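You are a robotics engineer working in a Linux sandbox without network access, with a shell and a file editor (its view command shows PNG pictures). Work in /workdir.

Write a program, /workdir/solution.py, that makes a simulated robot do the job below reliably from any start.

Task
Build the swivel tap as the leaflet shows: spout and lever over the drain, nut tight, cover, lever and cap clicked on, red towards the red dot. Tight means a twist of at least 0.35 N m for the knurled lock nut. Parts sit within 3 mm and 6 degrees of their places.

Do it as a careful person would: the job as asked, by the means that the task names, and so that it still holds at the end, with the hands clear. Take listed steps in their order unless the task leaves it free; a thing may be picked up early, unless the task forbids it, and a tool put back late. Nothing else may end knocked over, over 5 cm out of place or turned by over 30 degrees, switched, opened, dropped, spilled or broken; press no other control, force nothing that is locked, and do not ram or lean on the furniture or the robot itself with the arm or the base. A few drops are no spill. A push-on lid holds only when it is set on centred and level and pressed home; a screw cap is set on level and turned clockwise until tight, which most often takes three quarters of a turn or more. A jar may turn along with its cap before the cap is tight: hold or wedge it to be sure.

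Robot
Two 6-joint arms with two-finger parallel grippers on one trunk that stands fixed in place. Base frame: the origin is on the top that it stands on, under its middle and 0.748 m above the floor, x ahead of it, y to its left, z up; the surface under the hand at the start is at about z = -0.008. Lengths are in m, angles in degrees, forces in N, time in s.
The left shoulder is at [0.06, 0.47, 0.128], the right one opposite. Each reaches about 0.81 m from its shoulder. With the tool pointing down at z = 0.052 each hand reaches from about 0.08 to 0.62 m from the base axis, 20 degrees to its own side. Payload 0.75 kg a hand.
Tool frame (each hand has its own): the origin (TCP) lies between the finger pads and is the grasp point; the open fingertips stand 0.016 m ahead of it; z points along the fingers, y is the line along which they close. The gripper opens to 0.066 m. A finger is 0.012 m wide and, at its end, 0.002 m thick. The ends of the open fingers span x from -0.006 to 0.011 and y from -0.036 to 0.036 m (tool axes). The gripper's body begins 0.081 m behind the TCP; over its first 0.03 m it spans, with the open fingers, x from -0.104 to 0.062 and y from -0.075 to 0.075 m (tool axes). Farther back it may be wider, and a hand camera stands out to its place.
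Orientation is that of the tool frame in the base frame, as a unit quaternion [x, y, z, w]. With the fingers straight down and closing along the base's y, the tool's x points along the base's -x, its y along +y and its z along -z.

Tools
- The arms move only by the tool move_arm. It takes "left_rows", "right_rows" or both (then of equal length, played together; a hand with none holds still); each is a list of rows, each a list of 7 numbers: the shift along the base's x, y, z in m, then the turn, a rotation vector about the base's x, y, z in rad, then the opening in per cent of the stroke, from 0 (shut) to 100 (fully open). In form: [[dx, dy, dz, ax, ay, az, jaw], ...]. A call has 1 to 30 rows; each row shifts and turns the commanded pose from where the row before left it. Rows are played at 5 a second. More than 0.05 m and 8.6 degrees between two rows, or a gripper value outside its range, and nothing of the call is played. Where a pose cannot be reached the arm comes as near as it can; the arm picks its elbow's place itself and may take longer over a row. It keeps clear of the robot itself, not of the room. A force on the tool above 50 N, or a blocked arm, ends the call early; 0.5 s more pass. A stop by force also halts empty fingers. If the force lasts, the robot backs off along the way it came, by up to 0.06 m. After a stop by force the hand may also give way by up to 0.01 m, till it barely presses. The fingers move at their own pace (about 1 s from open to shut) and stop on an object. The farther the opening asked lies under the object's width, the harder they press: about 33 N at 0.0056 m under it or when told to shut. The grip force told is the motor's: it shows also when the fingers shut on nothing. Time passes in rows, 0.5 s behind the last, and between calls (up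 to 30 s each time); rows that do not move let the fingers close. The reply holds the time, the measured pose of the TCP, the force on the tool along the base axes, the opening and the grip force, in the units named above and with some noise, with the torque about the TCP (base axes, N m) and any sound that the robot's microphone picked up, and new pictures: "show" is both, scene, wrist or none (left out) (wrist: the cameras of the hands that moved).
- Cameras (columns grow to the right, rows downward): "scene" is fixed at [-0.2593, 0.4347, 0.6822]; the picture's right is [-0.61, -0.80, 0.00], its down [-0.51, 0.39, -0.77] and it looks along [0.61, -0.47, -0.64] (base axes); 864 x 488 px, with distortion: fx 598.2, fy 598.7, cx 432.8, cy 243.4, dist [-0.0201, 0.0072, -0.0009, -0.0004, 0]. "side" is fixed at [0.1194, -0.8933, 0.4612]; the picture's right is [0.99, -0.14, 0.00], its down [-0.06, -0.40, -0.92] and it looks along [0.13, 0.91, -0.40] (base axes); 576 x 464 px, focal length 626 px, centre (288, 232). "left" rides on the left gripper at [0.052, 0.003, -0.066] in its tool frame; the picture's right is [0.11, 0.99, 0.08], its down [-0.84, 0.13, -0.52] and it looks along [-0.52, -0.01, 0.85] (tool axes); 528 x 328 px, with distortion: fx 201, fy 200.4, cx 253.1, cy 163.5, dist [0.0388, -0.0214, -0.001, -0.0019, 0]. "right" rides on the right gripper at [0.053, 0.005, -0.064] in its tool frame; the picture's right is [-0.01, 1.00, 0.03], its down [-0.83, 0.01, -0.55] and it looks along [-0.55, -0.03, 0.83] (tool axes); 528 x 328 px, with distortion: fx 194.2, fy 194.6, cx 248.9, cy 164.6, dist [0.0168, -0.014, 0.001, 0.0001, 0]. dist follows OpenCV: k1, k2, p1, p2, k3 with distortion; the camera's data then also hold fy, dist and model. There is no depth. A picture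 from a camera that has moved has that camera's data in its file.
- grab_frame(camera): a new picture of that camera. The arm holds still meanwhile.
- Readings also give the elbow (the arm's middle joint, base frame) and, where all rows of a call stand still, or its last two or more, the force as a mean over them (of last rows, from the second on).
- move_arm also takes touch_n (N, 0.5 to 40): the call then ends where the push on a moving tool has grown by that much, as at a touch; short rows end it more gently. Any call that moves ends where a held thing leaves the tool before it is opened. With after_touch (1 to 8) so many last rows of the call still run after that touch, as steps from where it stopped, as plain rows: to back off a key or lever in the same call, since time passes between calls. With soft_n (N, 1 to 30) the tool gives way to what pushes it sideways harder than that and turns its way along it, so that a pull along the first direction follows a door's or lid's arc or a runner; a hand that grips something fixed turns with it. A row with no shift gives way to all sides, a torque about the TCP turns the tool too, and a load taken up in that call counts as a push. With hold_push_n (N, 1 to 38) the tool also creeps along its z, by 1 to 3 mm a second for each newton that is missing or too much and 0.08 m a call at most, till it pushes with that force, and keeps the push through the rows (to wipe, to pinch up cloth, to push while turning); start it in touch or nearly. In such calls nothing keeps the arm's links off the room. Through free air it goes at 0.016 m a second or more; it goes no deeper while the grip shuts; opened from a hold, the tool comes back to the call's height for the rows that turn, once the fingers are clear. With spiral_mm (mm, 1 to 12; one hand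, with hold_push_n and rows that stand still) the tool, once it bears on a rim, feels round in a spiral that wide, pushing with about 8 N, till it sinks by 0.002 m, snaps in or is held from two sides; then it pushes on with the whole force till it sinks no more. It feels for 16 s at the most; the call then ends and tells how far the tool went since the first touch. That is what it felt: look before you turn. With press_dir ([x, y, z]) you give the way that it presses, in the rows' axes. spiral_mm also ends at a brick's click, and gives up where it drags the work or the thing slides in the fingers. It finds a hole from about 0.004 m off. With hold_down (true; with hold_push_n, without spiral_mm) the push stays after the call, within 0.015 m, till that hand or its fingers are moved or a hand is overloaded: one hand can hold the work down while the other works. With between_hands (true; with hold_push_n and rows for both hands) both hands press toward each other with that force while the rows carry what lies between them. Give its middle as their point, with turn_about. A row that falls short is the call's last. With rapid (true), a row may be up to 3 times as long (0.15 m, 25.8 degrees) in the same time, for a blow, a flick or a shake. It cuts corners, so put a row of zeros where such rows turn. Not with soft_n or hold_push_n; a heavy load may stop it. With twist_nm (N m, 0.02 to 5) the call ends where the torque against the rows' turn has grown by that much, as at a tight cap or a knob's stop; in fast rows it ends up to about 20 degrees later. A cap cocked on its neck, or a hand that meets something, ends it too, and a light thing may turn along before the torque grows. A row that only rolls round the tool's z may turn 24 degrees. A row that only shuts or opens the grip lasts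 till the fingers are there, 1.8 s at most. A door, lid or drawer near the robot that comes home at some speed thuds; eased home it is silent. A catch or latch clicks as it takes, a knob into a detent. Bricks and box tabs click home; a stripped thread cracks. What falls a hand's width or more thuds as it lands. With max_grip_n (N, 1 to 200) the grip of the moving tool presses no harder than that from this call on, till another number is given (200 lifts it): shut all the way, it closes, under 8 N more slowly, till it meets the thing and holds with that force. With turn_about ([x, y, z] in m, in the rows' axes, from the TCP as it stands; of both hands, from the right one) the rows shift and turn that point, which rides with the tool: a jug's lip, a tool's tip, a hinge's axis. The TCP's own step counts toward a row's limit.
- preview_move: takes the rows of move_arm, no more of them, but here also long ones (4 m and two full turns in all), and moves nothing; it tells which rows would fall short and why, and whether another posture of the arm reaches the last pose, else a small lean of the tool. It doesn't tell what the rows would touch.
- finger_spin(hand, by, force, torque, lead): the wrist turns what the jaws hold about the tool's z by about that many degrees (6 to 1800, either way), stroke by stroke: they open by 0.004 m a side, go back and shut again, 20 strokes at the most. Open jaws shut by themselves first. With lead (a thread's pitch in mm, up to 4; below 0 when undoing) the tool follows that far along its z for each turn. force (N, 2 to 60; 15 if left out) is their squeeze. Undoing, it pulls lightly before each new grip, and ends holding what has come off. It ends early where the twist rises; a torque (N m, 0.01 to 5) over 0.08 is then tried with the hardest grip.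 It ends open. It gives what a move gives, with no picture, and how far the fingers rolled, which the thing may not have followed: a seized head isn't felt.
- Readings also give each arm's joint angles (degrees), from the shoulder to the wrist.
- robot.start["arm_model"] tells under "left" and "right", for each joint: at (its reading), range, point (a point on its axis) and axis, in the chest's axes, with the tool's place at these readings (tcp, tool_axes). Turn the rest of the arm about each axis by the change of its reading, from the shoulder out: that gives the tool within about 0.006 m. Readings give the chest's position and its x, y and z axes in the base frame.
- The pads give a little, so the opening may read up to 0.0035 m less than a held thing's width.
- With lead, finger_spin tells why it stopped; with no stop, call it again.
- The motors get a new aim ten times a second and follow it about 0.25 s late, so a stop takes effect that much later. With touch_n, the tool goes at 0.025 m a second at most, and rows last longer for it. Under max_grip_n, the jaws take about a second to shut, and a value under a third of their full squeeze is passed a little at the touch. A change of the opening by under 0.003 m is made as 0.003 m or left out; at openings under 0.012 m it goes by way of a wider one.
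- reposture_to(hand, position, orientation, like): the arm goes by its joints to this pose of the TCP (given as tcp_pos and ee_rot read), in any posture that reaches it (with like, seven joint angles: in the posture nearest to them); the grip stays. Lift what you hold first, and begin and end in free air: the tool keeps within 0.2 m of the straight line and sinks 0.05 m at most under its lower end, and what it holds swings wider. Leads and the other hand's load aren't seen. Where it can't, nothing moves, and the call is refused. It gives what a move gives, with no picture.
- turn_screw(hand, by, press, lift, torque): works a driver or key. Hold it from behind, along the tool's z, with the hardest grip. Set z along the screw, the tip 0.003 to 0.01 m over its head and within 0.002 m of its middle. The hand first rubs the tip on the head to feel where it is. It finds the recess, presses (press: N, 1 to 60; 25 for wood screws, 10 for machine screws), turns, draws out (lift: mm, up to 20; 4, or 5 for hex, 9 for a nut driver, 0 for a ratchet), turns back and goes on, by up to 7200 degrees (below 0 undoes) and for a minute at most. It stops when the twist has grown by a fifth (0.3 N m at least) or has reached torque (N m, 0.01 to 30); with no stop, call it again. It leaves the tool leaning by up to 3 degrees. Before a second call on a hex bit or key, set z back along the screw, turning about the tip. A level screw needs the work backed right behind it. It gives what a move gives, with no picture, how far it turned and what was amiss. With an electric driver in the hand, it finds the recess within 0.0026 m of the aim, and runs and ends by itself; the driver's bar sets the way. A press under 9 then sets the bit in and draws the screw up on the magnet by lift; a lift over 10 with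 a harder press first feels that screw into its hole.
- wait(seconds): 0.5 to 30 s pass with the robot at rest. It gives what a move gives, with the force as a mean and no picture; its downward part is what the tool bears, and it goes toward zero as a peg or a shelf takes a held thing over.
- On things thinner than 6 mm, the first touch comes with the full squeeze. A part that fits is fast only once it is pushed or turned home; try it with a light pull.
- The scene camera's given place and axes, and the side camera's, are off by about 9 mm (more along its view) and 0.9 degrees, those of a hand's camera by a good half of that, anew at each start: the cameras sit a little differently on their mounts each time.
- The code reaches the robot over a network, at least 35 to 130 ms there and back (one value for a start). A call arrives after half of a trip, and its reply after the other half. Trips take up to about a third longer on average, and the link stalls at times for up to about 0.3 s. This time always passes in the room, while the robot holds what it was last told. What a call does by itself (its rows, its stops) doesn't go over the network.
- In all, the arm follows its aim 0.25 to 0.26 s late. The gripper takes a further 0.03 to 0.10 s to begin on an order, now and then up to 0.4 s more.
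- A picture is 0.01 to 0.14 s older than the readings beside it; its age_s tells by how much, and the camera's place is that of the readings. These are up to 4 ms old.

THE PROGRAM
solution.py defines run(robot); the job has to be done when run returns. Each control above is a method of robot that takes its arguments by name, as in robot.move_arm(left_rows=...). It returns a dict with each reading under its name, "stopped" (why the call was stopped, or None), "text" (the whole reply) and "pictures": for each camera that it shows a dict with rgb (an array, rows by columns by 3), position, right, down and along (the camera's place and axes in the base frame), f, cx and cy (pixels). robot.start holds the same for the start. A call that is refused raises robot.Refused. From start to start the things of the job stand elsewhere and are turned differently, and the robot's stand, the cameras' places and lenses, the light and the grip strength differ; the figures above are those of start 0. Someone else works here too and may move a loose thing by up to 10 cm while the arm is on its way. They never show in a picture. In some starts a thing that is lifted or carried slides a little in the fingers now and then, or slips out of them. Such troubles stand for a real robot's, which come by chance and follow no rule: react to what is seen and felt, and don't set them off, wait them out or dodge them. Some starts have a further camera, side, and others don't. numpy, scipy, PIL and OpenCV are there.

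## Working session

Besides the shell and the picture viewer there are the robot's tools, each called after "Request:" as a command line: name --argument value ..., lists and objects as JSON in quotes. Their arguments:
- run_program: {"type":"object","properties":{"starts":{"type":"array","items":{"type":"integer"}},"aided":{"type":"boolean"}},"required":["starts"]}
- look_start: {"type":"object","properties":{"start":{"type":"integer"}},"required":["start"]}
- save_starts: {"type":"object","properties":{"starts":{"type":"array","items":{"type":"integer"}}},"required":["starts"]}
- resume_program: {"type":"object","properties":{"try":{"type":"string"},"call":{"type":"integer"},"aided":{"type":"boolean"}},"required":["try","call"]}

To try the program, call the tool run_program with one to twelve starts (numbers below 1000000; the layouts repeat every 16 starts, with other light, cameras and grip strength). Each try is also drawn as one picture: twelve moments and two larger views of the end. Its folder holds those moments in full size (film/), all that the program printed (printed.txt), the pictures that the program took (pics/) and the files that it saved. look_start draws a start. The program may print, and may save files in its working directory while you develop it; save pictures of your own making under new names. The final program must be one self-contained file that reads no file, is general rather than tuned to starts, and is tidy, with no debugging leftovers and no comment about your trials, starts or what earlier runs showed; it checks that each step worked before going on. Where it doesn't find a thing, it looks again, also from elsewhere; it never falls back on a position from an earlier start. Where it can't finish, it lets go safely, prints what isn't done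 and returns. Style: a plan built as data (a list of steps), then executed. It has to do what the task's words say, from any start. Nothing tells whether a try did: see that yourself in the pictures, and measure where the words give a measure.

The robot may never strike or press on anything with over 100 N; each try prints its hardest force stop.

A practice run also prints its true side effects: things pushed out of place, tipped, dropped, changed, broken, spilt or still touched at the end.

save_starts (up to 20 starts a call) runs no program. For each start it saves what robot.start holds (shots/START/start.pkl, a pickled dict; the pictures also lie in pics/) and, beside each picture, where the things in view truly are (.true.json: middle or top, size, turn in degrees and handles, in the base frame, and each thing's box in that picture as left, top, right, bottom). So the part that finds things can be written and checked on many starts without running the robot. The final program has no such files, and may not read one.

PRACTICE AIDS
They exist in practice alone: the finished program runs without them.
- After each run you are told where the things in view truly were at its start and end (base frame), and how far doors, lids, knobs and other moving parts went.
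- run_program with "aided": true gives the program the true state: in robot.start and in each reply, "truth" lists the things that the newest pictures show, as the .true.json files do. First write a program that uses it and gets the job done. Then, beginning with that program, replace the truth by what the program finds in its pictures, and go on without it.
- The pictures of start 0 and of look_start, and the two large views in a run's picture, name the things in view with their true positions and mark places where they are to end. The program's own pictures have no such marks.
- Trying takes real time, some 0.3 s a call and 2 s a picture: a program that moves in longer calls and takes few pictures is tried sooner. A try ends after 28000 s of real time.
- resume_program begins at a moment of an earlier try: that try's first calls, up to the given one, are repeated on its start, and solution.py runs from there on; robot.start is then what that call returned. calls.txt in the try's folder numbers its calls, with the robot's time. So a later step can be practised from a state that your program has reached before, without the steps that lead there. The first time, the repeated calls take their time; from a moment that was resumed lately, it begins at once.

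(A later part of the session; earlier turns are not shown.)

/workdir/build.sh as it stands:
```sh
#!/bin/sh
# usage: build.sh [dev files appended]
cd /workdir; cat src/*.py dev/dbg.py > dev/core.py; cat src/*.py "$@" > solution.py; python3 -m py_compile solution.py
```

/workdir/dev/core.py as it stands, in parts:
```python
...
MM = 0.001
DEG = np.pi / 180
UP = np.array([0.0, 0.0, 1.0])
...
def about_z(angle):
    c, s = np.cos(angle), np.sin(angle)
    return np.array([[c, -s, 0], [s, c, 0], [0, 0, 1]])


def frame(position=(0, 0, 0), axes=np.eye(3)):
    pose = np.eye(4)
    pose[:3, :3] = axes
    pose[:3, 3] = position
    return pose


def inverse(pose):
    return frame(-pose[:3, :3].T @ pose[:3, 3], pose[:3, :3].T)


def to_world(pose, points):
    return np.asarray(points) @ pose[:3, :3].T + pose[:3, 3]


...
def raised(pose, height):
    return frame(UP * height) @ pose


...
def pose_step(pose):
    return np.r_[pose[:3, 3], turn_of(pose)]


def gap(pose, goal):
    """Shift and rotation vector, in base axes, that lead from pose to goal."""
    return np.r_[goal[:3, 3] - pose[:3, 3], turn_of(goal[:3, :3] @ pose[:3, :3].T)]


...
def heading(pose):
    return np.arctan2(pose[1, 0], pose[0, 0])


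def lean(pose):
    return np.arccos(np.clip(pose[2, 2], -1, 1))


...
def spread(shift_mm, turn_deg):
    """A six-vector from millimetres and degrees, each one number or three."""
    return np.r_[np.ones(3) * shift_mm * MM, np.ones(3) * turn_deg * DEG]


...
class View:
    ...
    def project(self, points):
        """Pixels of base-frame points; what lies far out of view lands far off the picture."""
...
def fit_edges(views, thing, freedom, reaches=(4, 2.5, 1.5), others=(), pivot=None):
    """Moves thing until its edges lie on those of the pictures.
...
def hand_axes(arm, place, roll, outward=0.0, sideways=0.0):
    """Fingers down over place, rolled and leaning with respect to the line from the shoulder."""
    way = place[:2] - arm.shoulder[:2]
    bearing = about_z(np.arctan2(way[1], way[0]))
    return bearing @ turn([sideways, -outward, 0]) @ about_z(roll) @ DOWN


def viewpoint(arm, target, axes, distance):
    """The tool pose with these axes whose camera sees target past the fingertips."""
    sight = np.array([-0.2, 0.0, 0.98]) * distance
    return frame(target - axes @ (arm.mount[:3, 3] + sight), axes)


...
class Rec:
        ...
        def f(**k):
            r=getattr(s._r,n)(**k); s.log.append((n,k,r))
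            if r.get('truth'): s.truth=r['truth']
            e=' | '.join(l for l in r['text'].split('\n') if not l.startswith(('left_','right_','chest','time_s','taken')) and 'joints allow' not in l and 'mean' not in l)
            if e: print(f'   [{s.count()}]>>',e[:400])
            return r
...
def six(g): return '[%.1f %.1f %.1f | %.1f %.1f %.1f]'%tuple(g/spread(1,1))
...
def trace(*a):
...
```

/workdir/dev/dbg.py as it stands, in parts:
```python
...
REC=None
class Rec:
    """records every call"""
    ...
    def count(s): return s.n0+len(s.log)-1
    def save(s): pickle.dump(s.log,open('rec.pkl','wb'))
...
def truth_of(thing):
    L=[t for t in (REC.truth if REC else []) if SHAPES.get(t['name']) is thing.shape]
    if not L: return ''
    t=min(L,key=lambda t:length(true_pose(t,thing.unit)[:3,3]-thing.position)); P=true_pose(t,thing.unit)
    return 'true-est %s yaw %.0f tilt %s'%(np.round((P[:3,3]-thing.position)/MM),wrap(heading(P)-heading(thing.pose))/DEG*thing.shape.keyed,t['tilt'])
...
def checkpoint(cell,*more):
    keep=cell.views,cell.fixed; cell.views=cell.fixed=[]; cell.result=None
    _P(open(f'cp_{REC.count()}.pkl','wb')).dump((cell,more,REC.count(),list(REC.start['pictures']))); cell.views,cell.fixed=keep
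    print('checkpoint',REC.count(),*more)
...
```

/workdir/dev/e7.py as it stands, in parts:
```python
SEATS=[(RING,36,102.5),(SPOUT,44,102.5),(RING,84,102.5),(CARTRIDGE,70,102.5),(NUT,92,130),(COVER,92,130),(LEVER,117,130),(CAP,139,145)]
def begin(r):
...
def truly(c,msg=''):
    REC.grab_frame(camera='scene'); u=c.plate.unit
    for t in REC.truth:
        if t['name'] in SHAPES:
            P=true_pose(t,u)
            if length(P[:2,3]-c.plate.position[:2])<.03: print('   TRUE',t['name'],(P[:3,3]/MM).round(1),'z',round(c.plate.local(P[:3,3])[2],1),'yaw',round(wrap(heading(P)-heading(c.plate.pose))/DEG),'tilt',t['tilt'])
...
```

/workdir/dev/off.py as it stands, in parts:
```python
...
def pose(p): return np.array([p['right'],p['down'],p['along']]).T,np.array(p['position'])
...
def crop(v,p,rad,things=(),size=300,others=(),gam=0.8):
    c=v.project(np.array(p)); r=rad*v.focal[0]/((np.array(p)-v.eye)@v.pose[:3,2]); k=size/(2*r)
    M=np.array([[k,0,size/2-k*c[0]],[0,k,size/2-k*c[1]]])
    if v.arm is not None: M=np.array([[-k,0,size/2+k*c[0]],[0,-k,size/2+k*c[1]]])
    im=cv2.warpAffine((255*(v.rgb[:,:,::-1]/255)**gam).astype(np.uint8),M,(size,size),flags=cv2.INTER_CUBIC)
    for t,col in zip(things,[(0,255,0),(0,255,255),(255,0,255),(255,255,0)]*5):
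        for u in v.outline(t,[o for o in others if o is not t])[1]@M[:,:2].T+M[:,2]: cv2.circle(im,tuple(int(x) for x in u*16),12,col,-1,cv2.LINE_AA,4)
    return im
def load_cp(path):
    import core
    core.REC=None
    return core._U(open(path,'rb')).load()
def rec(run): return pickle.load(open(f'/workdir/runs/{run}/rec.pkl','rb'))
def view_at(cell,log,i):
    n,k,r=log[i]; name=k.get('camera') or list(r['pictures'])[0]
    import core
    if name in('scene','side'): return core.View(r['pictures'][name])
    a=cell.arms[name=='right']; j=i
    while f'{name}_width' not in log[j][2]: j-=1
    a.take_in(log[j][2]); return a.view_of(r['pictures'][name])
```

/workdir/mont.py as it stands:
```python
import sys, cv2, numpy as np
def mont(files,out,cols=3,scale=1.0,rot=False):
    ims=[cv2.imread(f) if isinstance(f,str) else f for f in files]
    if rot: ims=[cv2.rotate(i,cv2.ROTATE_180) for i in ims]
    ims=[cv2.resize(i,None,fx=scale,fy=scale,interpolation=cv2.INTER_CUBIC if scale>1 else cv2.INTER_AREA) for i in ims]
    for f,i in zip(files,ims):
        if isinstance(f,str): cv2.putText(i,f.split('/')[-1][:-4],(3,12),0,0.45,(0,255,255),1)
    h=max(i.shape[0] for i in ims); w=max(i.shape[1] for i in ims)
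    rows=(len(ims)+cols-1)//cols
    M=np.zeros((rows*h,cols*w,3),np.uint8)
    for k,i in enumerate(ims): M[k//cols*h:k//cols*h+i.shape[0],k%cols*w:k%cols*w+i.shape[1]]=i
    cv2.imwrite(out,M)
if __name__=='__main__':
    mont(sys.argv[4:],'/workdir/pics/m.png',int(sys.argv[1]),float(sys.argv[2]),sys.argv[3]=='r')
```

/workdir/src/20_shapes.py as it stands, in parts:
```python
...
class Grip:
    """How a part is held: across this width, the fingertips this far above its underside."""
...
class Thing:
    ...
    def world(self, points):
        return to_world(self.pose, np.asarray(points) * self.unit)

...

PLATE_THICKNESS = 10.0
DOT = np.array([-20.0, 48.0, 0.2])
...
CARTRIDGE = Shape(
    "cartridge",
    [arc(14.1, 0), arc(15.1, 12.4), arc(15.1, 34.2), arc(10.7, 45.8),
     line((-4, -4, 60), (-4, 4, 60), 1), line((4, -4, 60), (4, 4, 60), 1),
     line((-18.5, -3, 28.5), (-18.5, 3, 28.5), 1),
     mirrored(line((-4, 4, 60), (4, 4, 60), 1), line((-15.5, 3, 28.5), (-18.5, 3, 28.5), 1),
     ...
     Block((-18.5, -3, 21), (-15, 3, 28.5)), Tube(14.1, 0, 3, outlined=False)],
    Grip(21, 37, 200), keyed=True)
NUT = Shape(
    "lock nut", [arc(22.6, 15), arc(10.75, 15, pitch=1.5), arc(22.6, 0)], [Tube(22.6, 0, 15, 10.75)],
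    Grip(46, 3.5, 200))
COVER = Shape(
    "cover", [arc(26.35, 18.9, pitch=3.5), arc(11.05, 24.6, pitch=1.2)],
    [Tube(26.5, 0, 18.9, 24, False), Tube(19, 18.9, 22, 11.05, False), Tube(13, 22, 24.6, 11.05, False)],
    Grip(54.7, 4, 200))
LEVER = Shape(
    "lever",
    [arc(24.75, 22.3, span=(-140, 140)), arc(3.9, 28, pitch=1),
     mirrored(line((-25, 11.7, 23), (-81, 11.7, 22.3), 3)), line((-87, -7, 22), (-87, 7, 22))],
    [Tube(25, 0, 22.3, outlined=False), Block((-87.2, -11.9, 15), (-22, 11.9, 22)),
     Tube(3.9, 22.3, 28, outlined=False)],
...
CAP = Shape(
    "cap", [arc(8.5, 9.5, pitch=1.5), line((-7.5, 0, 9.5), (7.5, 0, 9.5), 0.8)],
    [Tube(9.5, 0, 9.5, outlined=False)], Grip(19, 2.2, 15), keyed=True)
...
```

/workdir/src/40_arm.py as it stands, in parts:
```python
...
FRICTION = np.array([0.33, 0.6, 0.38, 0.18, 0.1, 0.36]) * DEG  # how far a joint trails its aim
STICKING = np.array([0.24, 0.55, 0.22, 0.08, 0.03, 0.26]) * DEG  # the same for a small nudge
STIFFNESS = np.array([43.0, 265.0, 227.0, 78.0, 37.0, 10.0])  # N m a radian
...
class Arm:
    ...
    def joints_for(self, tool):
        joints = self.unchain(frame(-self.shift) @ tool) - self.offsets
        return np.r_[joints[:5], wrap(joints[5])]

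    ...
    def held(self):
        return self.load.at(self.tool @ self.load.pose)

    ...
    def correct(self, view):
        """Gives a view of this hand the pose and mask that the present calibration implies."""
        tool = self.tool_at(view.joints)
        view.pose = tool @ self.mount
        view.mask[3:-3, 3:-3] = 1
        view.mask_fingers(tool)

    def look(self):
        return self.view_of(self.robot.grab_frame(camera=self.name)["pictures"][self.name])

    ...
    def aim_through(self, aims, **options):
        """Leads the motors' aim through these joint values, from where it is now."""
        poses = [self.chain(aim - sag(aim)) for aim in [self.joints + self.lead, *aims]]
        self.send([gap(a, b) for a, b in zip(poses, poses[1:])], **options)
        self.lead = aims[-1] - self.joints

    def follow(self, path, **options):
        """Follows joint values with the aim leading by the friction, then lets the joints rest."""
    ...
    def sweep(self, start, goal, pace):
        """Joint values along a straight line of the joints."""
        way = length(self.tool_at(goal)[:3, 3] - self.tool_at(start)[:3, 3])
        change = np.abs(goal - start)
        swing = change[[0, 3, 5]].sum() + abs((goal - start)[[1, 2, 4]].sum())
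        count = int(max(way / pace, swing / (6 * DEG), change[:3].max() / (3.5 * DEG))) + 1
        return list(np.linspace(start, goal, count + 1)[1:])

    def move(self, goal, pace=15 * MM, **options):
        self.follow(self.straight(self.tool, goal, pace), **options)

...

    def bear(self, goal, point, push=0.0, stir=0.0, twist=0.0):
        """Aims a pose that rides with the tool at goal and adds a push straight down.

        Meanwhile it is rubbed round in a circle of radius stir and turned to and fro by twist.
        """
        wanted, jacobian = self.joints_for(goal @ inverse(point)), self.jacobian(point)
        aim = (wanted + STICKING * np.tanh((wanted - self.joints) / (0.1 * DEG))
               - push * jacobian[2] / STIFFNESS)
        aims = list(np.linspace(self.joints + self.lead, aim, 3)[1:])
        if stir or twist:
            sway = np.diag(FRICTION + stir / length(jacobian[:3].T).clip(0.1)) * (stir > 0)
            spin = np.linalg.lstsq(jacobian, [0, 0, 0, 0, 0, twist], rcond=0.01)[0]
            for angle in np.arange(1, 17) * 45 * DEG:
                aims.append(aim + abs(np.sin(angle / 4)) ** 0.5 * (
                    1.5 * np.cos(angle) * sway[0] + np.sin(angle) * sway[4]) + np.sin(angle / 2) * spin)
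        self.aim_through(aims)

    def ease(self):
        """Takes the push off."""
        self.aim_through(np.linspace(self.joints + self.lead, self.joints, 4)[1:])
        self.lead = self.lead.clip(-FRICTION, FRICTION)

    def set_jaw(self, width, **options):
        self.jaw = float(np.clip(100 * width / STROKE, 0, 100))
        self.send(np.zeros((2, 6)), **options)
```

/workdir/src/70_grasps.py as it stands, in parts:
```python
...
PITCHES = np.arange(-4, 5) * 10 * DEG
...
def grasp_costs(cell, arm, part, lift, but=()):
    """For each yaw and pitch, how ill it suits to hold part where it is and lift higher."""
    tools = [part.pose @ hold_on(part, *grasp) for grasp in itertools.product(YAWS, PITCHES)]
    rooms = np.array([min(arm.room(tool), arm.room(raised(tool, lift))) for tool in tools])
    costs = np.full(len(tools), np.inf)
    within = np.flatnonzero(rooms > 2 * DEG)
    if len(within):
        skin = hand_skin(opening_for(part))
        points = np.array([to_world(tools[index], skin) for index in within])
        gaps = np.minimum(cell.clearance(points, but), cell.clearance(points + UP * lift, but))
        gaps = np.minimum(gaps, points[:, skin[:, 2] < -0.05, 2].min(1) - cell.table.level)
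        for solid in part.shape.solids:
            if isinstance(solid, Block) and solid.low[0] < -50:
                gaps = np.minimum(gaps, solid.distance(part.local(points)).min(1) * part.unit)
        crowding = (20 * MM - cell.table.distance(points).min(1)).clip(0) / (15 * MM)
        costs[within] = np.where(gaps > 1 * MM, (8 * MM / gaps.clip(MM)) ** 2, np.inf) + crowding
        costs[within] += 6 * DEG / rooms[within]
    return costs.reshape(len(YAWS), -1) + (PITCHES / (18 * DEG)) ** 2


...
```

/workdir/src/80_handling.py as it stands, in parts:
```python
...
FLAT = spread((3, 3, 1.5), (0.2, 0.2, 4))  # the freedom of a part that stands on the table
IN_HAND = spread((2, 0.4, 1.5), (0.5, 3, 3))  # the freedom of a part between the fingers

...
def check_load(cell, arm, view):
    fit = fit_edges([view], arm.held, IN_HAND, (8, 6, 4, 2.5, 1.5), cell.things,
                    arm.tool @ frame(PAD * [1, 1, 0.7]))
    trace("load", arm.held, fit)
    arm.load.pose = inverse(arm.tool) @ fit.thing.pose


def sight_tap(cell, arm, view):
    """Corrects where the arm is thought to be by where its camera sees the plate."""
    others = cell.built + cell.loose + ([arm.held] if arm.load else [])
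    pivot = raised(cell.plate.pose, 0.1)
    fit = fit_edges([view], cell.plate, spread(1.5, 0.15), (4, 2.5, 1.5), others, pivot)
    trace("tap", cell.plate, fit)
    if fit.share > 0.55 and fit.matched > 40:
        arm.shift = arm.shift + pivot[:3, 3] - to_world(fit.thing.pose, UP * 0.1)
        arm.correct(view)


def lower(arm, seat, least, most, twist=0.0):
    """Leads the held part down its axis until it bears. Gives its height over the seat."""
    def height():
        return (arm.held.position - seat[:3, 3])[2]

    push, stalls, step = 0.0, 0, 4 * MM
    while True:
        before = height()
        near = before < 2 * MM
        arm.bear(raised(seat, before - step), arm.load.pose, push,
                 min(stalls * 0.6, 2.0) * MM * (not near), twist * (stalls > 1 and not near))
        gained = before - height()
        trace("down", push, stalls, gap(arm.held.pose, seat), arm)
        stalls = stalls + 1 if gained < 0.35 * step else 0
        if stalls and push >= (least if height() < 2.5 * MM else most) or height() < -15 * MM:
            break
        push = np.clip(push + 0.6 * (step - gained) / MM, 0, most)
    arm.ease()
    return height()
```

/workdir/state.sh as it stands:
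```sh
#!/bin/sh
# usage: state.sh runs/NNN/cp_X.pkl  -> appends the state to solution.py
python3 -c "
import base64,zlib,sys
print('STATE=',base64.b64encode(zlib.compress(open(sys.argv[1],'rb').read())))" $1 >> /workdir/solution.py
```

```bash
cd /workdir && tail -n +10 runs/011_start10/printed.txt | grep -v "measure\|pick gap" | sed 's/ true-est.*//; s/ [lr] w[0-9.]* g3[01] F/ F/' | head -n -18
```

```text
checkpoint 67 0
== slide ring left 1.3854002947729152 True
[75] closed F[ 1. -3.  0.]
[77] load slide ring [-0.0 0.4 0.5 | 0.3 0.2 -0.2] 0.91/163 lean 0.0
[80] tap plate [0.1 0.0 0.2 | 0.0 -0.1 0.0] 0.88/266 lean 0.1 
[80] load slide ring [0.0 -0.0 0.2 | -0.4 0.0 0.1] 0.90/162 lean 0.4
[82] over [0.2 0.1 -66.0 | 0.0 -0.2 0.1] F[-3.  7. -3.]
checkpoint 82 0
[83] down 0 0 [-1.7 1.0 -63.9 | 0.4 0.2 -0.1] F[ 2. -0.  1.]
[84] down 1.13 0 [-1.8 1.1 -63.4 | 0.4 0.4 -0.1] F[-0.  3.  7.]
[85] down 3.27 1 [-1.7 1.3 -63.5 | 0.5 0.3 0.1] F[ 2.  1. 10.]
[86] down 5.69 2 [0.7 0.2 -51.4 | -0.4 -0.4 0.6] F[-1.  2.  0.]
[87] down 0.821 0 [-0.3 0.4 -45.1 | -0.2 0.1 -0.0] F[ 4. -8.  0.]
[88] down 0 0 [-0.6 0.5 -43.7 | 0.0 0.0 0.3] F[ 2. -4.  2.]
[89] down 1.6 1 [0.7 -0.4 -37.0 | -0.0 -0.1 -0.1] F[ 0. -0. -1.]
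[90] down 0 0 [-0.3 0.5 -34.9 | 0.1 0.1 -0.0] F[-1.  1.  3.]
[91] down 1.18 0 [-0.5 0.5 -31.4 | 0.1 0.1 -0.0] F[-0.  2.  2.]
[92] down 1.48 0 [-0.7 0.3 -27.5 | 0.1 0.1 0.1] F[0. 2. 3.]
[93] down 1.53 0 [-0.7 0.2 -23.5 | 0.1 0.1 0.0] F[0. 1. 2.]
[94] down 1.53 0 [-0.5 0.3 -20.1 | 0.1 0.1 -0.0] F[0. 0. 2.]
[95] down 1.89 0 [-0.4 0.1 -14.3 | 0.1 0.2 0.1] F[-1.  1.  0.]
[96] down 0.808 0 [-0.0 0.3 -8.7 | -0.1 -0.2 0.0] F[-0.  0.  0.]
[97] down 0 0 [-0.2 0.3 -7.2 | -0.1 -0.1 0.0] F[0. 0. 1.]
[98] down 1.5 0 [-0.5 0.2 -3.0 | -0.1 0.0 0.1] F[-1.  2.  1.]
[99] down 1.42 0 [-0.8 0.2 -1.1 | -0.1 0.0 0.1] F[-0.  2.  3.]
[100] down 2.68 0 [-0.7 0.3 0.1 | 0.0 0.2 -0.1] F[ 2. -4. 10.]
[101] down 4.35 1 [-0.6 0.3 0.1 | 0.0 0.2 0.1] F[ 0. -1. 14.]
[103] tap plate [0.2 0.5 0.3 | -0.1 -0.0 0.0] 0.94/240 lean 0.1 
[103] load slide ring [-0.1 -0.0 -1.1 | -2.7 0.1 0.4] 0.84/86 lean 2.6
[107] after slide ring [-0.1 -0.1 -2.7 | 2.7 0.3 -0.0] 0.79/95 lean 2.7
checkpoint 107 1
== spout left 1.2934021160207623 True
[117] closed F[-1.  0.  0.]
[119] load spout [0.1 -0.4 0.6 | -0.3 -0.1 -0.8] 0.74/136 lean 0.8
[121] tap plate [-0.0 -0.4 0.2 | -0.1 0.0 -0.0] 0.85/163 lean 0.1 
[121] load spout [-0.1 0.0 -0.0 | -0.0 0.1 0.2] 0.78/135 lean 0.1
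[126] over [-0.3 -0.2 -56.8 | -0.2 0.0 -0.1] F[-1.  3. -3.]
checkpoint 126 1
[127] down 0 0 [-0.5 1.2 -54.3 | 0.3 0.2 0.2] F[ 4. -7.  2.]
[128] down 0.925 0 [-0.6 1.2 -54.4 | 0.4 0.3 0.1] F[ 1. -1.  7.]
[129] down 3.39 1 [-0.6 1.3 -54.5 | 0.7 0.4 0.1] F[ 3. -4. 10.]
[130] down 5.85 2 [-0.6 1.3 -54.5 | 0.4 0.1 0.5] F[-2.  4.  6.]
[131] down 8.2 3 [0.8 -1.4 -43.4 | -0.8 -0.4 0.3] F[ 2. -4.  8.]
[132] down 3.96 0 [0.6 0.2 -37.4 | -0.2 -0.2 0.0] F[ 2. -6. -1.]
[133] down 2.79 0 [0.3 0.8 -32.5 | 0.2 -0.0 -0.0] F[ 2. -3. -2.]
[134] down 2.2 0 [0.2 0.3 -27.1 | 0.1 -0.0 0.0] F[0. 0. 0.]
[135] down 1.41 0 [0.3 0.2 -26.8 | 0.1 -0.0 -0.0] F[ 1. -2. 10.]
[136] down 3.63 1 [0.8 -0.6 -15.1 | -0.3 -0.1 0.4] F[-2.  2. -4.]
[137] down 0 0 [0.2 0.5 -10.7 | 0.1 0.0 0.3] F[ 1. -2. -1.]
[138] down 0 0 [0.4 0.7 -8.2 | 0.3 0.1 0.0] F[-0.  1.  1.]
[139] down 0.851 0 [0.5 0.2 -4.6 | 0.1 0.1 0.1] F[-1. -0. -0.]
[140] down 1.13 0 [0.3 0.1 1.2 | -0.1 -0.2 0.1] F[-0.  0. -1.]
[141] down 0.0651 0 [0.2 0.2 1.4 | 0.0 -0.1 0.2] F[ 1. -4.  8.]
[142] down 2.35 1 [0.3 0.3 1.2 | 0.3 0.0 0.1] F[ 1. -2. 11.]
[143] down 4.82 2 [0.2 0.3 1.2 | 0.4 0.1 0.1] F[-2.  4. 11.]
[145] tap plate [0.3 -0.4 -0.4 | -0.0 -0.1 -0.0] 0.77/156 lean 0.1 
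[145] load spout [0.6 -0.3 0.5 | -0.4 -0.9 -0.1] 0.71/78 lean 1.1
[149] after spout [-0.0 -0.3 -0.3 | -1.2 -1.7 0.9] 0.76/115 lean 2.1
checkpoint 149 2
== slide ring left 0.7186095626380381 True
[158] closed F[ 2. -1. -0.]
[160] load slide ring [0.0 0.2 0.5 | 0.3 0.4 -0.2] 0.86/162 lean 0.1
[163] tap plate [-0.1 0.3 0.2 | 0.1 -0.1 -0.0] 0.89/166 lean 0.1 
[163] load slide ring [-0.0 -0.1 0.2 | -0.3 -0.1 0.0] 0.92/162 lean 0.5
[171] over [-0.4 -0.3 -21.5 | -0.0 0.2 -0.1] F[-2.  4. -1.]
checkpoint 171 2
[172] down 0 0 [0.1 1.4 -18.4 | 0.3 -0.1 0.2] F[-0. -0.  2.]
[173] down 0.562 0 [-0.0 0.7 -15.6 | 0.2 -0.0 0.2] F[ 2. -2.  2.]
[174] down 1.26 0 [1.0 -0.3 -9.1 | -0.2 -0.2 -0.1] F[-2.  3.  0.]
[175] down 0 0 [-0.0 0.9 -6.9 | 0.2 -0.0 0.0] F[-0. -1.  3.]
[176] down 1.03 0 [0.0 1.1 -6.5 | 0.5 0.1 0.0] F[ 1. -4. 10.]
[177] down 3.21 1 [0.1 1.2 -5.6 | 0.3 0.2 0.0] F[ 1. -2. 11.]
[178] down 5.09 2 [-0.8 -0.0 0.5 | -0.0 -0.2 0.7] F[ 2. -4.  9.]
[179] down 3.8 0 [-0.8 -0.0 0.5 | 0.4 -0.0 0.0] F[ 3. -5. 10.]
[180] down 6.21 1 [-0.8 0.1 0.5 | 0.4 0.2 0.0] F[ 2. -0. 16.]
[182] tap plate [0.3 0.5 0.4 | 0.3 -0.2 -0.0] 0.85/169 lean 0.3 
[182] load slide ring [0.1 -0.1 -0.0 | -1.9 0.4 -0.0] 0.80/86 lean 2.3
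[186] after slide ring [-0.1 -0.2 -0.9 | -0.2 -0.9 -0.0] 0.86/124 lean 1.0
checkpoint 186 3
== cartridge right 4.417432763588567 True
[194] closed F[-0.  5. -1.]
[196] load cartridge [0.0 -0.5 -0.3 | -0.6 -0.0 -0.3] 0.71/126 lean 0.6
[199] tap plate [0.1 -0.1 1.3 | -0.3 -0.2 0.3] 0.93/138 lean 0.4 
[199] load cartridge [0.2 1.0 -0.3 | 1.1 -0.4 1.6] 0.69/124 lean 1.2
[201] over [0.5 -0.2 -33.3 | -0.1 0.0 0.3] F[-5. -8. -4.]
checkpoint 201 3
[202] down 0 0 [0.4 -0.3 -28.6 | -0.1 0.0 0.0] F[5. 9. 2.]
[203] down 0 0 [-0.6 -1.2 -27.4 | -0.3 0.1 0.1] F[5. 8. 6.]
[204] down 1.66 1 [-0.5 -0.7 -26.9 | -0.6 0.3 0.0] F[2. 4. 2.]
[205] down 3.79 2 [-0.8 -0.7 -24.2 | -0.4 0.3 0.7] F[-2. -5.  2.]
[206] down 4.56 0 [-0.9 -0.7 -23.3 | -0.6 0.3 0.1] F[ 4.  7. 12.]
[207] down 6.43 1 [-1.1 -0.5 -21.2 | -0.2 0.4 -0.1] F[-1. -3.  7.]
[208] down 7.54 0 [-1.1 -0.4 -18.2 | -0.3 0.1 0.1] F[-0. -0.  8.]
[209] down 8.14 0 [-1.0 -0.1 -15.3 | -0.3 0.1 0.1] F[ 3.  6. 12.]
[210] down 8.8 0 [-1.0 -0.1 -11.5 | -0.3 0.1 0.1] F[ 4.  6. 13.]
[211] down 8.92 0 [-1.1 -0.3 -8.5 | -0.5 0.2 0.2] F[1. 1. 8.]
[212] down 9.55 0 [-1.2 -0.2 -8.5 | -0.3 0.2 0.2] F[-2. -5. 11.]
[213] down 11.9 1 [-1.2 0.1 -8.4 | -0.5 0.2 -0.0] r w18.2 g32 F[ 4.  6. 18.]
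[214] down 14.3 2 [-1.4 0.7 -8.0 | -0.2 -0.0 1.1] F[ 3.  4. 18.]
[215] down 16.5 3 [-0.4 1.3 -1.0 | 0.3 0.1 0.4] F[ 1.  0. 15.]
[216] down 14.7 0 [-0.4 1.0 -0.9 | -0.1 0.2 0.1] F[ 4.  8. 16.]
[218] tap plate [0.7 -0.5 0.2 | 0.2 -0.5 0.1] 0.92/142 lean 0.5 
[218] load cartridge [0.0 0.7 3.5 | -0.1 0.4 -6.1] 0.77/99 lean 0.4
[222] after cartridge [-0.2 0.7 3.4 | -0.4 0.5 -1.5] 0.79/151 lean 0.7
checkpoint 222 4
== lock nut right 3.1890375787777314 True
[231] closed F[-0.  1.  1.]
[233] load lock nut [-0.2 -0.2 -0.6 | 2.8 -0.5 -1.1] 0.64/99 lean 2.9
[236] tap plate [0.5 -0.1 0.2 | 0.1 -0.4 0.2] 0.96/118 lean 0.5 
[236] load lock nut [0.4 1.3 -1.8 | 1.9 -1.0 1.7] 0.55/102 lean 2.2
[239] over [-0.6 0.4 -37.9 | -0.1 0.2 0.2] r w42.2 g29 F[1. 1. 0.]
checkpoint 239 4
[240] down 0 0 [-0.7 -0.4 -34.2 | -0.1 0.1 -0.0] F[1. 3. 2.]
[241] down 0.157 0 [-0.4 0.1 -31.4 | -0.1 0.1 0.0] r w42.2 g29 F[4. 7. 2.]
[242] down 0.871 0 [-0.3 0.3 -27.1 | -0.0 0.0 0.1] r w42.2 g29 F[2. 2. 1.]
[243] down 0.686 0 [0.7 0.6 -22.3 | 0.2 -0.2 -0.0] r w42.2 g29 F[2. 4. 2.]
[244] down 0.194 0 [-0.6 0.8 -18.6 | 0.1 0.1 0.1] F[5. 7. 1.]
[245] down 0.415 0 [-0.2 0.9 -14.7 | 0.1 -0.0 -0.0] r w42.2 g29 F[2. 2. 2.]
[246] down 0.441 0 [-1.1 -0.4 -14.3 | -0.3 0.2 0.1] F[2. 4. 7.]
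[247] down 2.59 1 [-1.2 -0.8 -14.1 | -0.5 0.1 0.2] r w42.2 g29 F[1. 2. 8.]
```

```bash
cd /workdir && grep closed runs/011_start10/printed.txt; cat > dev/t17.py <<'EOF'
from off import *
from core import *
run='011_start10'
c=load_cp(f'/workdir/runs/{run}/cp_239.pkl')[0]; L=rec(run); ims=[]; print(six(pose_step(c.arms[1].load.pose)))
for i in (222,227,233,236,259):
    v=view_at(c,L,i); a=v.arm; f=fit_edges([v],a.held,spread(3,10),(8,6,6,4,4,2.5,1.5)); trace(a.held,f)
    ims.append(crop(v,to_world(v.arm.tool,[0.003,0,0.02]),0.036,[f.thing]*(i>230),size=380))
mont(ims,'/workdir/pics/m.png',5)
EOF
cd dev; python3 t17.py
```

```text
[75] closed l w47.7 g30 F[ 1. -3.  0.]
[117] closed l w48.3 g31 F[-1.  0.  0.]
[158] closed l w49.3 g31 F[ 2. -1. -0.]
[194] closed r w18.2 g31 F[-0.  5. -1.]
[231] closed r w42.6 g31 F[-0.  1.  1.]
[3.5 0.4 23.0 | 65.8 156.6 5.7]
[0] lock nut [-1.4 -0.5 -3.1 | -5.1 -1.7 0.2] 0.28/112 lean 7.3 
[0] lock nut [1.4 3.4 -14.3 | 1.6 0.7 -0.0] 0.83/128 lean 2.4 
[0] lock nut [0.3 1.3 1.7 | 2.4 -1.0 -0.1] 0.62/100 lean 3.4 
[0] lock nut [-0.0 0.1 0.2 | 1.6 -0.1 0.0] 0.61/114 lean 3.7 
[0] lock nut [1.2 0.5 -1.6 | -4.8 -1.9 0.1] 0.55/98 lean 5.4 
```

View /workdir/pics/m.png

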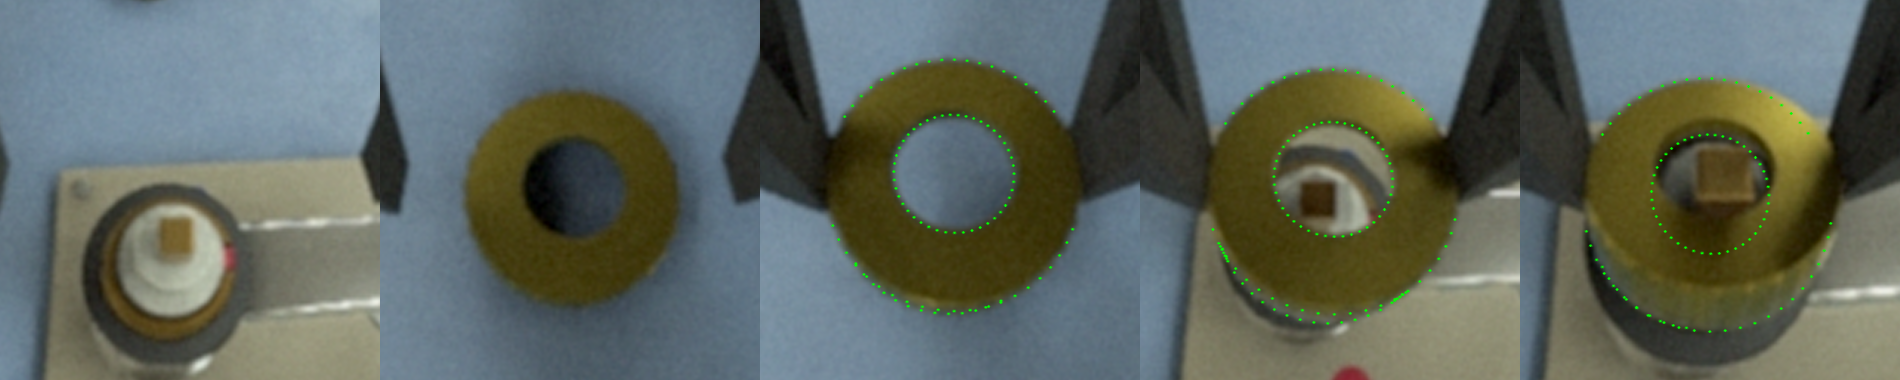

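```bash
cd /workdir && python3 - <<'EOF'
p='/workdir/src/40_arm.py'; s=open(p).read()
a=s.index('    def bear('); b=s.index('    def ease(')
s=s[:a]+'''    def wrist_nudge(self, shift, point):
        """The small turn of the wrist's joints that shifts a pose sideways, as seen from above."""
        nudge = np.zeros(6)
        nudge[3:5] = np.linalg.lstsq(self.jacobian(point)[:2, 3:5], shift[:2], rcond=0.2)[0]
        return nudge

    def bear(self, goal, point, push=0.0, aside=np.zeros(2), peck=False):
        """Aims a pose that rides with the tool at goal, or aside of it, and pushes straight down.

        To peck is to lift off first, so that nothing rubs while the hand shifts.
        """
        jacobian = self.jacobian(point)
        wanted = self.joints_for(goal @ inverse(point))
        course = wanted - self.joints_for(raised(goal, 4 * MM) @ inverse(point))
        course[[0, 5]] = (wanted - self.joints)[[0, 5]]
        aim = wanted + STICKING * np.tanh(course / (0.1 * DEG)) + self.wrist_nudge(aside, point)
        start, aims = self.joints + self.lead, []
        if peck:
            start = aim.copy()
            start[1] = self.joints[1] - 1.3 * FRICTION[1]
            start[1] += (1 * MM - jacobian[2, 2:] @ (wanted - self.joints)[2:]) / jacobian[2, 1]
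            aims = [(self.joints + self.lead + start) / 2, start, start]
        aim = aim - push * jacobian[2] / STIFFNESS
        self.aim_through(aims + list(np.linspace(start, aim, 6 if peck else 4)[1:]))

'''+s[b:]
open(p,'w').write(s)
p='/workdir/src/20_shapes.py'; s=open(p).read()
s=s.replace('''PLATE_THICKNESS = 10.0''','''class Stack:
    """Things that move as one; the pose is that of the first."""

    def __init__(self, members):
        self.members, self.pose = members, members[0].pose

    def at(self, pose):
        change = pose @ inverse(self.pose)
        return Stack([member.at(change @ member.pose) for member in self.members])

    def edges(self, eye, others=()):
        edges = [member.edges(eye, [*others, *(m for m in self.members if m is not member)])
                 for member in self.members]
        return map(np.vstack, zip(*edges))


PLATE_THICKNESS = 10.0''')
s=s.replace('Grip(21, 37, 200)','Grip(21, 35.5, 200)').replace('Grip(46, 3.5, 200)','Grip(46, 2, 200)')
open(p,'w').write(s)
p='/workdir/src/70_grasps.py'; s=open(p).read()
s=s.replace("+ (PITCHES / (18 * DEG)) ** 2","+ (PITCHES / np.where(PITCHES > 0, 13 * DEG, 18 * DEG)) ** 2")
open(p,'w').write(s)
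p='/workdir/src/80_handling.py'; s=open(p).read()
s=s.replace("spread((2, 0.4, 1.5), (0.5, 3, 3))","spread((2, 0.5, 1.5), (2, 4, 3))")
s=s[:s.index('def sight_tap')]+'''def sight_tap(cell, arm, view):
    """Corrects where the arm is thought to be by where its camera sees the top of the tap."""
    tap = Stack([cell.plate, *cell.built])
    top = max(thing.world(UP * thing.shape.height)[2] for thing in tap.members)
    pivot = raised(tap.pose, top - tap.pose[2, 3])
    others = cell.loose + ([arm.held] if arm.load else [])
    fit = fit_edges([view], tap, spread(1.5, 0.4), (4, 2.5, 1.5), others, pivot)
    change = pivot[:3, 3] - (fit.thing.pose @ inverse(tap.pose) @ pivot)[:3, 3]
    trace("tap", (change / MM).round(1), fit.share, fit.shown, lean(fit.thing.pose) / DEG)
    if fit.share > 0.5 and fit.matched > 40:
        arm.shift = arm.shift + change
        arm.correct(view)


def lower(arm, seat, entry, least, most, twist=0.0):
    """Leads the held part down its axis until it bears. Gives its height over the seat."""
    def height():
        return (arm.held.position - seat[:3, 3])[2]

    push, stalls, step, trim, spot = 0.0, 0, 3.5 * MM, np.zeros(2), np.zeros(2)
    while True:
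        before = height()
        near = before < 2 * MM
        if stalls:
            angle = stalls * 137.5 * DEG
            spot = 0.4 * MM * np.sqrt(stalls - 1) * np.array([np.cos(angle), np.sin(angle)])
        turned = frame(axes=about_z(twist * np.sin(stalls * 1.1) * min(stalls / 6, 1) * (not near)))
        arm.bear(raised(seat, before - step) @ turned, arm.load.pose, push, spot + trim,
                 stalls > 0 and not near)
        gained = before - height()
        trim = 0.8 * trim + 0.5 * (gap(arm.held.pose, seat)[:2] + spot)
        trace("down", float(push), stalls, gap(arm.held.pose, seat), (-spot / MM).round(1), arm)
        stalls = stalls + 1 if gained < 0.35 * step else 0
        limit = least if height() < 2.5 * MM else most if height() < entry - 2.5 * MM else 1.0
        if stalls > 25 or stalls and push >= limit and height() < 2.5 * MM or height() < -15 * MM:
            break
        push = np.clip(push + 0.6 * (step - gained) / MM, 0, max(limit, push))
    arm.ease()
    return height()


'''
open(p,'w').write(s)
p='/workdir/dev/e7.py'; s=open(p).read()
s=s.replace("(CARTRIDGE,70,102.5),(NUT,92,130),(COVER,92,130),(LEVER,117,130),(CAP,139,145)","(CARTRIDGE,74,102.5),(NUT,96,134),(COVER,92,134),(LEVER,120,134),(CAP,142,148)")
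s=s[:s.index('def run')]
open('/workdir/dev/aid.py','w').write(s)
EOF
cat > dev/e8.py <<'EOF'
def run(robot):
    r=Rec(robot)
    try:
        c,i=begin(r); u=c.plate.unit; arm=[a for a in c.arms if a.load][0]
        c.built[3].pose=raised(c.plate.pose,74*u)
        seat=frame(c.plate.world([0,0,96]),about_z(heading(arm.held.pose)))
        v=arm.look(); sight_tap(c,arm,v); check_load(c,arm,v)
        lower(arm,seat,11.4*u,3,5)
        v=arm.look(); sight_tap(c,arm,v); check_load(c,arm,v)
        checkpoint(c,i); truly(c)
    finally: r.save()
EOF
./build.sh dev/dbg.py dev/aid.py dev/e8.py; ./state.sh runs/011_start10/cp_239.pkl
```

```text
(no output)
```

Request:
resume_program --try "011_start10" --call 239 --aided true

```text
start 10: the program ran to its end; ended at 536 s after 32 calls; force stops 0; side effects: mx nut is still touched; picture: runs/012_start10/film.png
truly, at the start (base frame, m): slide ring middle [0.186, 0.22, -0.005], turned 97.0 degrees; chrome spout middle [0.416, 0.19, 0.01], turned -88.0 degrees; slide ring middle [0.348, 0.388, -0.005], turned -43.0 degrees; tap cartridge middle [0.106, -0.229, 0.02], turned 123.0 degrees; knurled lock nut middle [0.298, -0.164, -0.001], turned 41.0 degrees; dome cover middle [0.289, -0.239, 0.003], turned 167.0 degrees; tap lever middle [0.388, -0.297, 0.005], turned 77.0 degrees; index cap middle [0.2, -0.189, -0.004], turned -71.0 degrees; leaflet middle [0.594, -0.092, 0.126], turned -100.0 degrees
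truly, at the end (base frame, m): slide ring middle [0.33, 0.033, 0.037], turned -114.0 degrees; chrome spout middle [0.28, 0.04, 0.059], turned -98.0 degrees; slide ring middle [0.329, 0.033, 0.083], turned 51.0 degrees; tap cartridge middle [0.328, 0.033, 0.097], turned -101.0 degrees; knurled lock nut middle [0.33, 0.033, 0.108], turned -151.0 degrees; dome cover middle [0.289, -0.239, 0.003], turned 167.0 degrees; tap lever middle [0.388, -0.297, 0.005], turned 77.0 degrees; index cap middle [0.2, -0.189, -0.004], turned -71.0 degrees; leaflet middle [0.594, -0.092, 0.126], turned -100.0 degrees; plumbing toolbox lid middle [0.668, 0.424, 0.151], turned to -0.0 degrees (shut 0.0, open 105.0)
truly, parts that move: plumbing toolbox lid turns from 0 (shut) to 105 (open) degrees: -0 at the start, -0 to -0 on the way, -0 at the end
2 -11.6 | -0.7 0.5 -0.1] [-0.   0.4] r w42.1 g29 F[4. 5. 2.]
[246] down 1 3 [-0.5 -0.2 -11.7 | -0.6 0.3 0.2] [-0.3 -0.4] r w42.1 g29 F[-2. -5. -0.]
[247] down 1 4 [-0.4 0.5 -11.7 | -0.4 0.3 -0.2] [0.7 0.1] r w42.1 g29 F[ 0. -1.  3.]
[248] down 1 5 [-0.4 1.3 -11.8 | -0.3 0.2 0.5] [-0.7  0.4] r w42.1 g29 F[1. 0. 3.]
[249] down 1 6 [-0.2 -0.2 -11.8 | -0.7 0.3 0.1] [ 0.2 -0.9] r w42.1 g29 F[-0. -1.  2.]
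[250] down 1 7 [-0.5 0.7 -11.7 | -0.3 0.3 -0.0] [0.5 0.9] r w42.1 g30 F[-1. -3.  3.]
[251] down 1 8 [-0.9 -0.9 -11.2 | -0.9 0.4 0.1] [-1.  -0.4] r w42.1 g29 F[3. 4. 5.]
[252] down 1 9 [-0.8 -0.4 -11.4 | -0.9 0.4 0.3] [ 1.  -0.4] r w42.1 g29 F[3. 3. 4.]
[253] down 1 10 [-0.3 1.5 -11.6 | -0.4 0.3 -0.2] [-0.5  1.1] r w42.2 g29 F[0. 2. 4.]
[254] down 1 11 [-0.5 -0.9 -11.7 | -1.0 0.5 0.0] [-0.4 -1.2] r w42.2 g29 F[-0. -3.  4.]
[255] down 1 12 [0.7 2.0 -11.9 | -0.3 -0.0 0.1] [1.1 0.7] r w42.2 g29 F[-3. -7.  2.]
[256] down 1 13 [-0.9 -0.3 -11.7 | -0.8 0.7 0.2] [-1.4  0.3] r w42.2 g29 F[-0. -0.  2.]
[257] down 1 14 [-0.8 -0.6 -11.4 | -0.9 0.3 0.1] [ 0.8 -1.2] r w42.2 g29 F[-3. -6.  0.]
[258] down 1 15 [-0.9 -0.5 -11.4 | -0.8 0.3 0.2] [0.2 1.5] r w42.2 g29 F[ 1. -1.  2.]
[259] down 1 16 [-0.8 -0.5 -11.3 | -0.7 0.4 0.1] [-1.2 -1. ] r w42.1 g29 F[1. 0. 2.]
[260] down 1 17 [-0.7 -0.4 -11.3 | -0.7 0.3 0.2] [ 1.6 -0.1] r w42.1 g29 F[3. 6. 6.]
[261] down 1 18 [-0.9 -0.4 -11.4 | -0.5 0.6 0.0] [-1.2  1.2] r w42.1 g30 F[-1. -4.  2.]
[262] down 1 19 [-0.8 -0.6 -11.4 | -0.7 0.3 0.2] [ 0.1 -1.7] r w42.1 g29 F[1. 2. 4.]
[263] down 1 20 [-0.8 -0.4 -11.3 | -0.7 0.3 0.2] [1.1 1.3] r w42.1 g29 F[3. 3. 2.]
[264] down 1 21 [-0.8 -0.5 -11.4 | -0.8 0.5 0.0] [-1.8 -0.2] r w42.2 g29 F[-1. -3. -0.]
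[265] down 1 22 [-0.9 -0.4 -11.5 | -0.9 0.3 0.3] [ 1.5 -1.1] r w42.1 g30 F[-1. -5.  0.]
[266] down 1 23 [-0.8 -0.3 -11.4 | -0.5 0.4 0.2] [-0.4  1.8] r w42.2 g29 F[2. 4. 1.]
[267] down 1 24 [-0.9 -0.5 -11.4 | -0.8 0.5 0.0] [-1.  -1.7] r w42.2 g29 F[-3. -5.  2.]
[268] down 1 25 [-0.8 -0.4 -11.5 | -0.6 0.3 0.1] [1.9 0.6] r w42.1 g29 F[1. 2. 1.]
[270] tap [0.5 0.2 0.4] 0.689 251 0.467
[270] load lock nut [-0.2 0.1 0.2 | 0.6 1.2 -0.4] 0.58/89 lean 1.5 true-est [ 0. -5. -5.] yaw -0 tilt 8
checkpoint 270 4
   TRUE slide ring [330.  33.  34.] z 36.1 yaw -15 tilt 0
   TRUE chrome spout [330.1  33.   38. ] z 40.4 yaw 1 tilt 2
   TRUE slide ring [329.  33.  78.] z 83.2 yaw 150 tilt 2
   TRUE tap cartridge [329.7  32.7  69. ] z 73.6 yaw -2 tilt 0
   TRUE knurled lock nut [330.  33.  97.] z 103.6 yaw -52 tilt 8
```

```bash
cd /workdir && cat >> dev/aid.py <<'EOF'
def observe(c,o,p,d=0.17,out=65):
    g=viewpoint(o,p,hand_axes(o,p,0,out*DEG),d)
    o.follow(o.sweep(o.joints,o.joints_for(g@frame((0,0,-0.1))),0.03)); o.move(g)
def snap(o,p,name,rad=0.04,size=360):
    v=o.look(); c=v.project(np.array(p)); r=rad*v.focal[0]/((np.array(p)-v.eye)@v.pose[:3,2]); k=size/(2*r)
    M=np.array([[-k,0,size/2+k*c[0]],[0,-k,size/2+k*c[1]]]) if v.pose[2,1]>0 else np.array([[k,0,size/2-k*c[0]],[0,k,size/2-k*c[1]]])
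    cv2.imwrite(f'snap_{REC.count():03d}_{name}.png',cv2.warpAffine((255*(v.rgb[:,:,::-1]/255)**.7).astype(np.uint8),M,(size,size),flags=cv2.INTER_CUBIC)); return v
EOF
cat > dev/e8.py <<'EOF'
def run(robot):
    r=Rec(robot)
    try:
        c,i=begin(r); u=c.plate.unit; arm=[a for a in c.arms if a.load][0]; o=c.arms[0]; p=c.plate.world([0,0,112])
        observe(c,o,p); snap(o,p,'held'); snap(arm,p,'own')
        arm.move(raised(arm.tool,0.012)); snap(o,p,'up'); print(truth_of(arm.held))
        arm.move(raised(arm.tool,-0.011)); 
        arm.set_jaw(0.056); snap(o,p,'open'); print(truth_of(arm.held))
        arm.set_jaw(0); snap(o,p,'shut'); print(truth_of(arm.held)); trace(arm)
        truly(c)
    finally: r.save()
EOF
./build.sh dev/dbg.py dev/aid.py dev/e8.py; ./state.sh runs/012_start10/cp_270.pkl; tail -2 runs/012_start10/calls.txt
```

```text
270 535.8 s grab_frame
271 535.9 s grab_frame
```

Request:
resume_program --try "012_start10" --call 270 --aided true

```text
start 10: the program crashed; ended at 546 s after 2 calls; force stops 0; side effects: mx nut is still touched; picture: runs/013_start10/film.png
truly, at the start (base frame, m): slide ring middle [0.186, 0.22, -0.005], turned 97.0 degrees; chrome spout middle [0.416, 0.19, 0.01], turned -88.0 degrees; slide ring middle [0.348, 0.388, -0.005], turned -43.0 degrees; tap cartridge middle [0.106, -0.229, 0.02], turned 123.0 degrees; knurled lock nut middle [0.298, -0.164, -0.001], turned 41.0 degrees; dome cover middle [0.289, -0.239, 0.003], turned 167.0 degrees; tap lever middle [0.388, -0.297, 0.005], turned 77.0 degrees; index cap middle [0.2, -0.189, -0.004], turned -71.0 degrees; leaflet middle [0.594, -0.092, 0.126], turned -100.0 degrees
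truly, at the end (base frame, m): slide ring middle [0.33, 0.033, 0.037], turned -114.0 degrees; chrome spout middle [0.28, 0.04, 0.059], turned -98.0 degrees; slide ring middle [0.329, 0.033, 0.083], turned 51.0 degrees; tap cartridge middle [0.328, 0.033, 0.097], turned -101.0 degrees; knurled lock nut middle [0.33, 0.033, 0.108], turned -151.0 degrees; dome cover middle [0.289, -0.239, 0.003], turned 167.0 degrees; tap lever middle [0.388, -0.297, 0.005], turned 77.0 degrees; index cap middle [0.2, -0.189, -0.004], turned -71.0 degrees; leaflet middle [0.594, -0.092, 0.126], turned -100.0 degrees
truly, parts that move: plumbing toolbox lid turns from 0 (shut) to 105 (open) degrees: -0 at the start, -0 to -0 on the way, -0 at the end
Traceback (most recent call last):
  File "solution.py", line 1316, in run
    observe(c,o,p); snap(o,p,'held'); snap(arm,p,'own')
    ~~~~~~~^^^^^^^
  File "solution.py", line 1307, in observe
    o.follow(o.sweep(o.joints,o.joints_for(g@frame((0,0,-0.1))),0.03)); o.move(g)
                                                                        ~~~~~~^^^
  File "solution.py", line 764, in move
    self.follow(self.straight(self.tool, goal, pace), **options)
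                ~~~~~~~~~~~~~^^^^^^^^^^^^^^^^^^^^^^^
  File "solution.py", line 752, in straight
    raise Trouble(f"the {self.name} arm cannot reach {np.round(goal[:3, 3], 3)}")
<run_path>.Trouble: the left arm cannot reach [0.299 0.105 0.166]
```

```bash
cd /workdir && python3 mont.py 5 1 n runs/013*/snap*
```

```text
[ WARN:0@0.008] global loadsave.cpp:275 findDecoder imread_('runs/013*/snap*'): can't open/read file: check file path/integrity
Traceback (most recent call last):
  File "/workdir/mont.py", line 14, in <module>
    mont(sys.argv[4:],'/workdir/pics/m.png',int(sys.argv[1]),float(sys.argv[2]),sys.argv[3]=='r')
    ~~~~^^^^^^^^^^^^^^^^^^^^^^^^^^^^^^^^^^^^^^^^^^^^^^^^^^^^^^^^^^^^^^^^^^^^^^^^^^^^^^^^^^^^^^^^^
  File "/workdir/mont.py", line 5, in mont
    ims=[cv2.resize(i,None,fx=scale,fy=scale,interpolation=cv2.INTER_CUBIC if scale>1 else cv2.INTER_AREA) for i in ims]
         ~~~~~~~~~~^^^^^^^^^^^^^^^^^^^^^^^^^^^^^^^^^^^^^^^^^^^^^^^^^^^^^^^^^^^^^^^^^^^^^^^^^^^^^^^^^^^^^^^
cv2.error: OpenCV(4.12.0) /io/opencv/modules/imgproc/src/resize.cpp:4208: error: (-215:Assertion failed) !ssize.empty() in function 'resize'
```

View /workdir/pics/m.png

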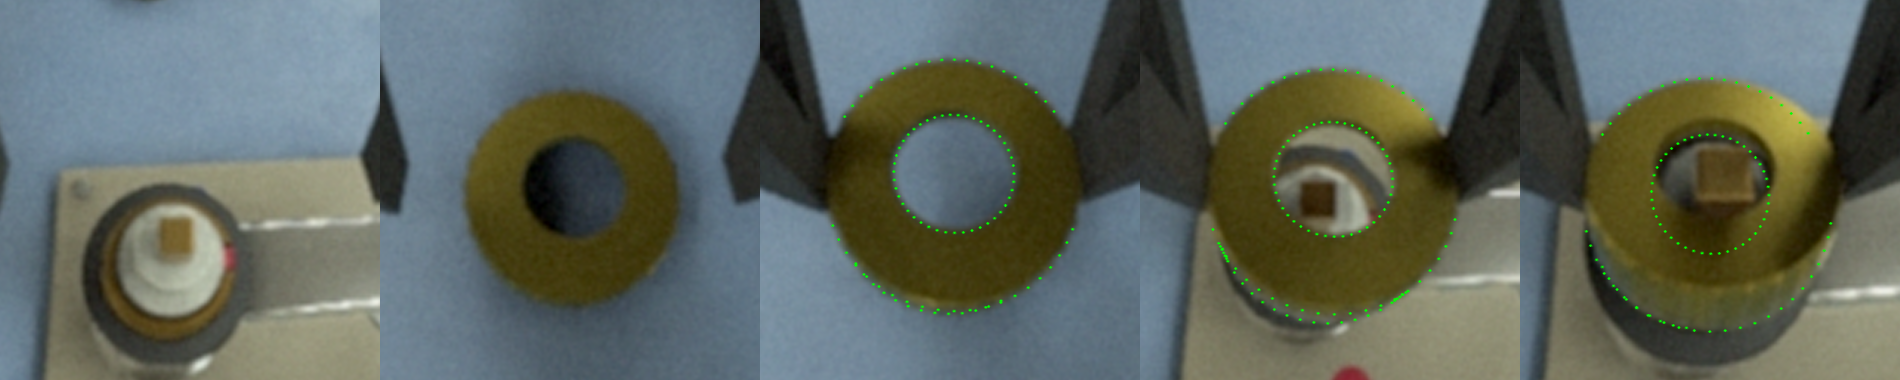

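```bash
cd /workdir && sed -i 's/d=0.17,out=65/d=0.19,out=48/; s/    g=viewpoint(o,p,hand_axes(o,p,0,out\*DEG),d)/    g=raised(viewpoint(o,p,hand_axes(o,p,0,out*DEG),d),-0.03)/; s/o.joints_for(g@frame((0,0,-0.1)))/o.joints_for(g@frame((0,0,-0.04)))/' dev/aid.py; ./build.sh dev/dbg.py dev/aid.py dev/e8.py; ./state.sh runs/012_start10/cp_270.pkl
```

```text
(no output)
```

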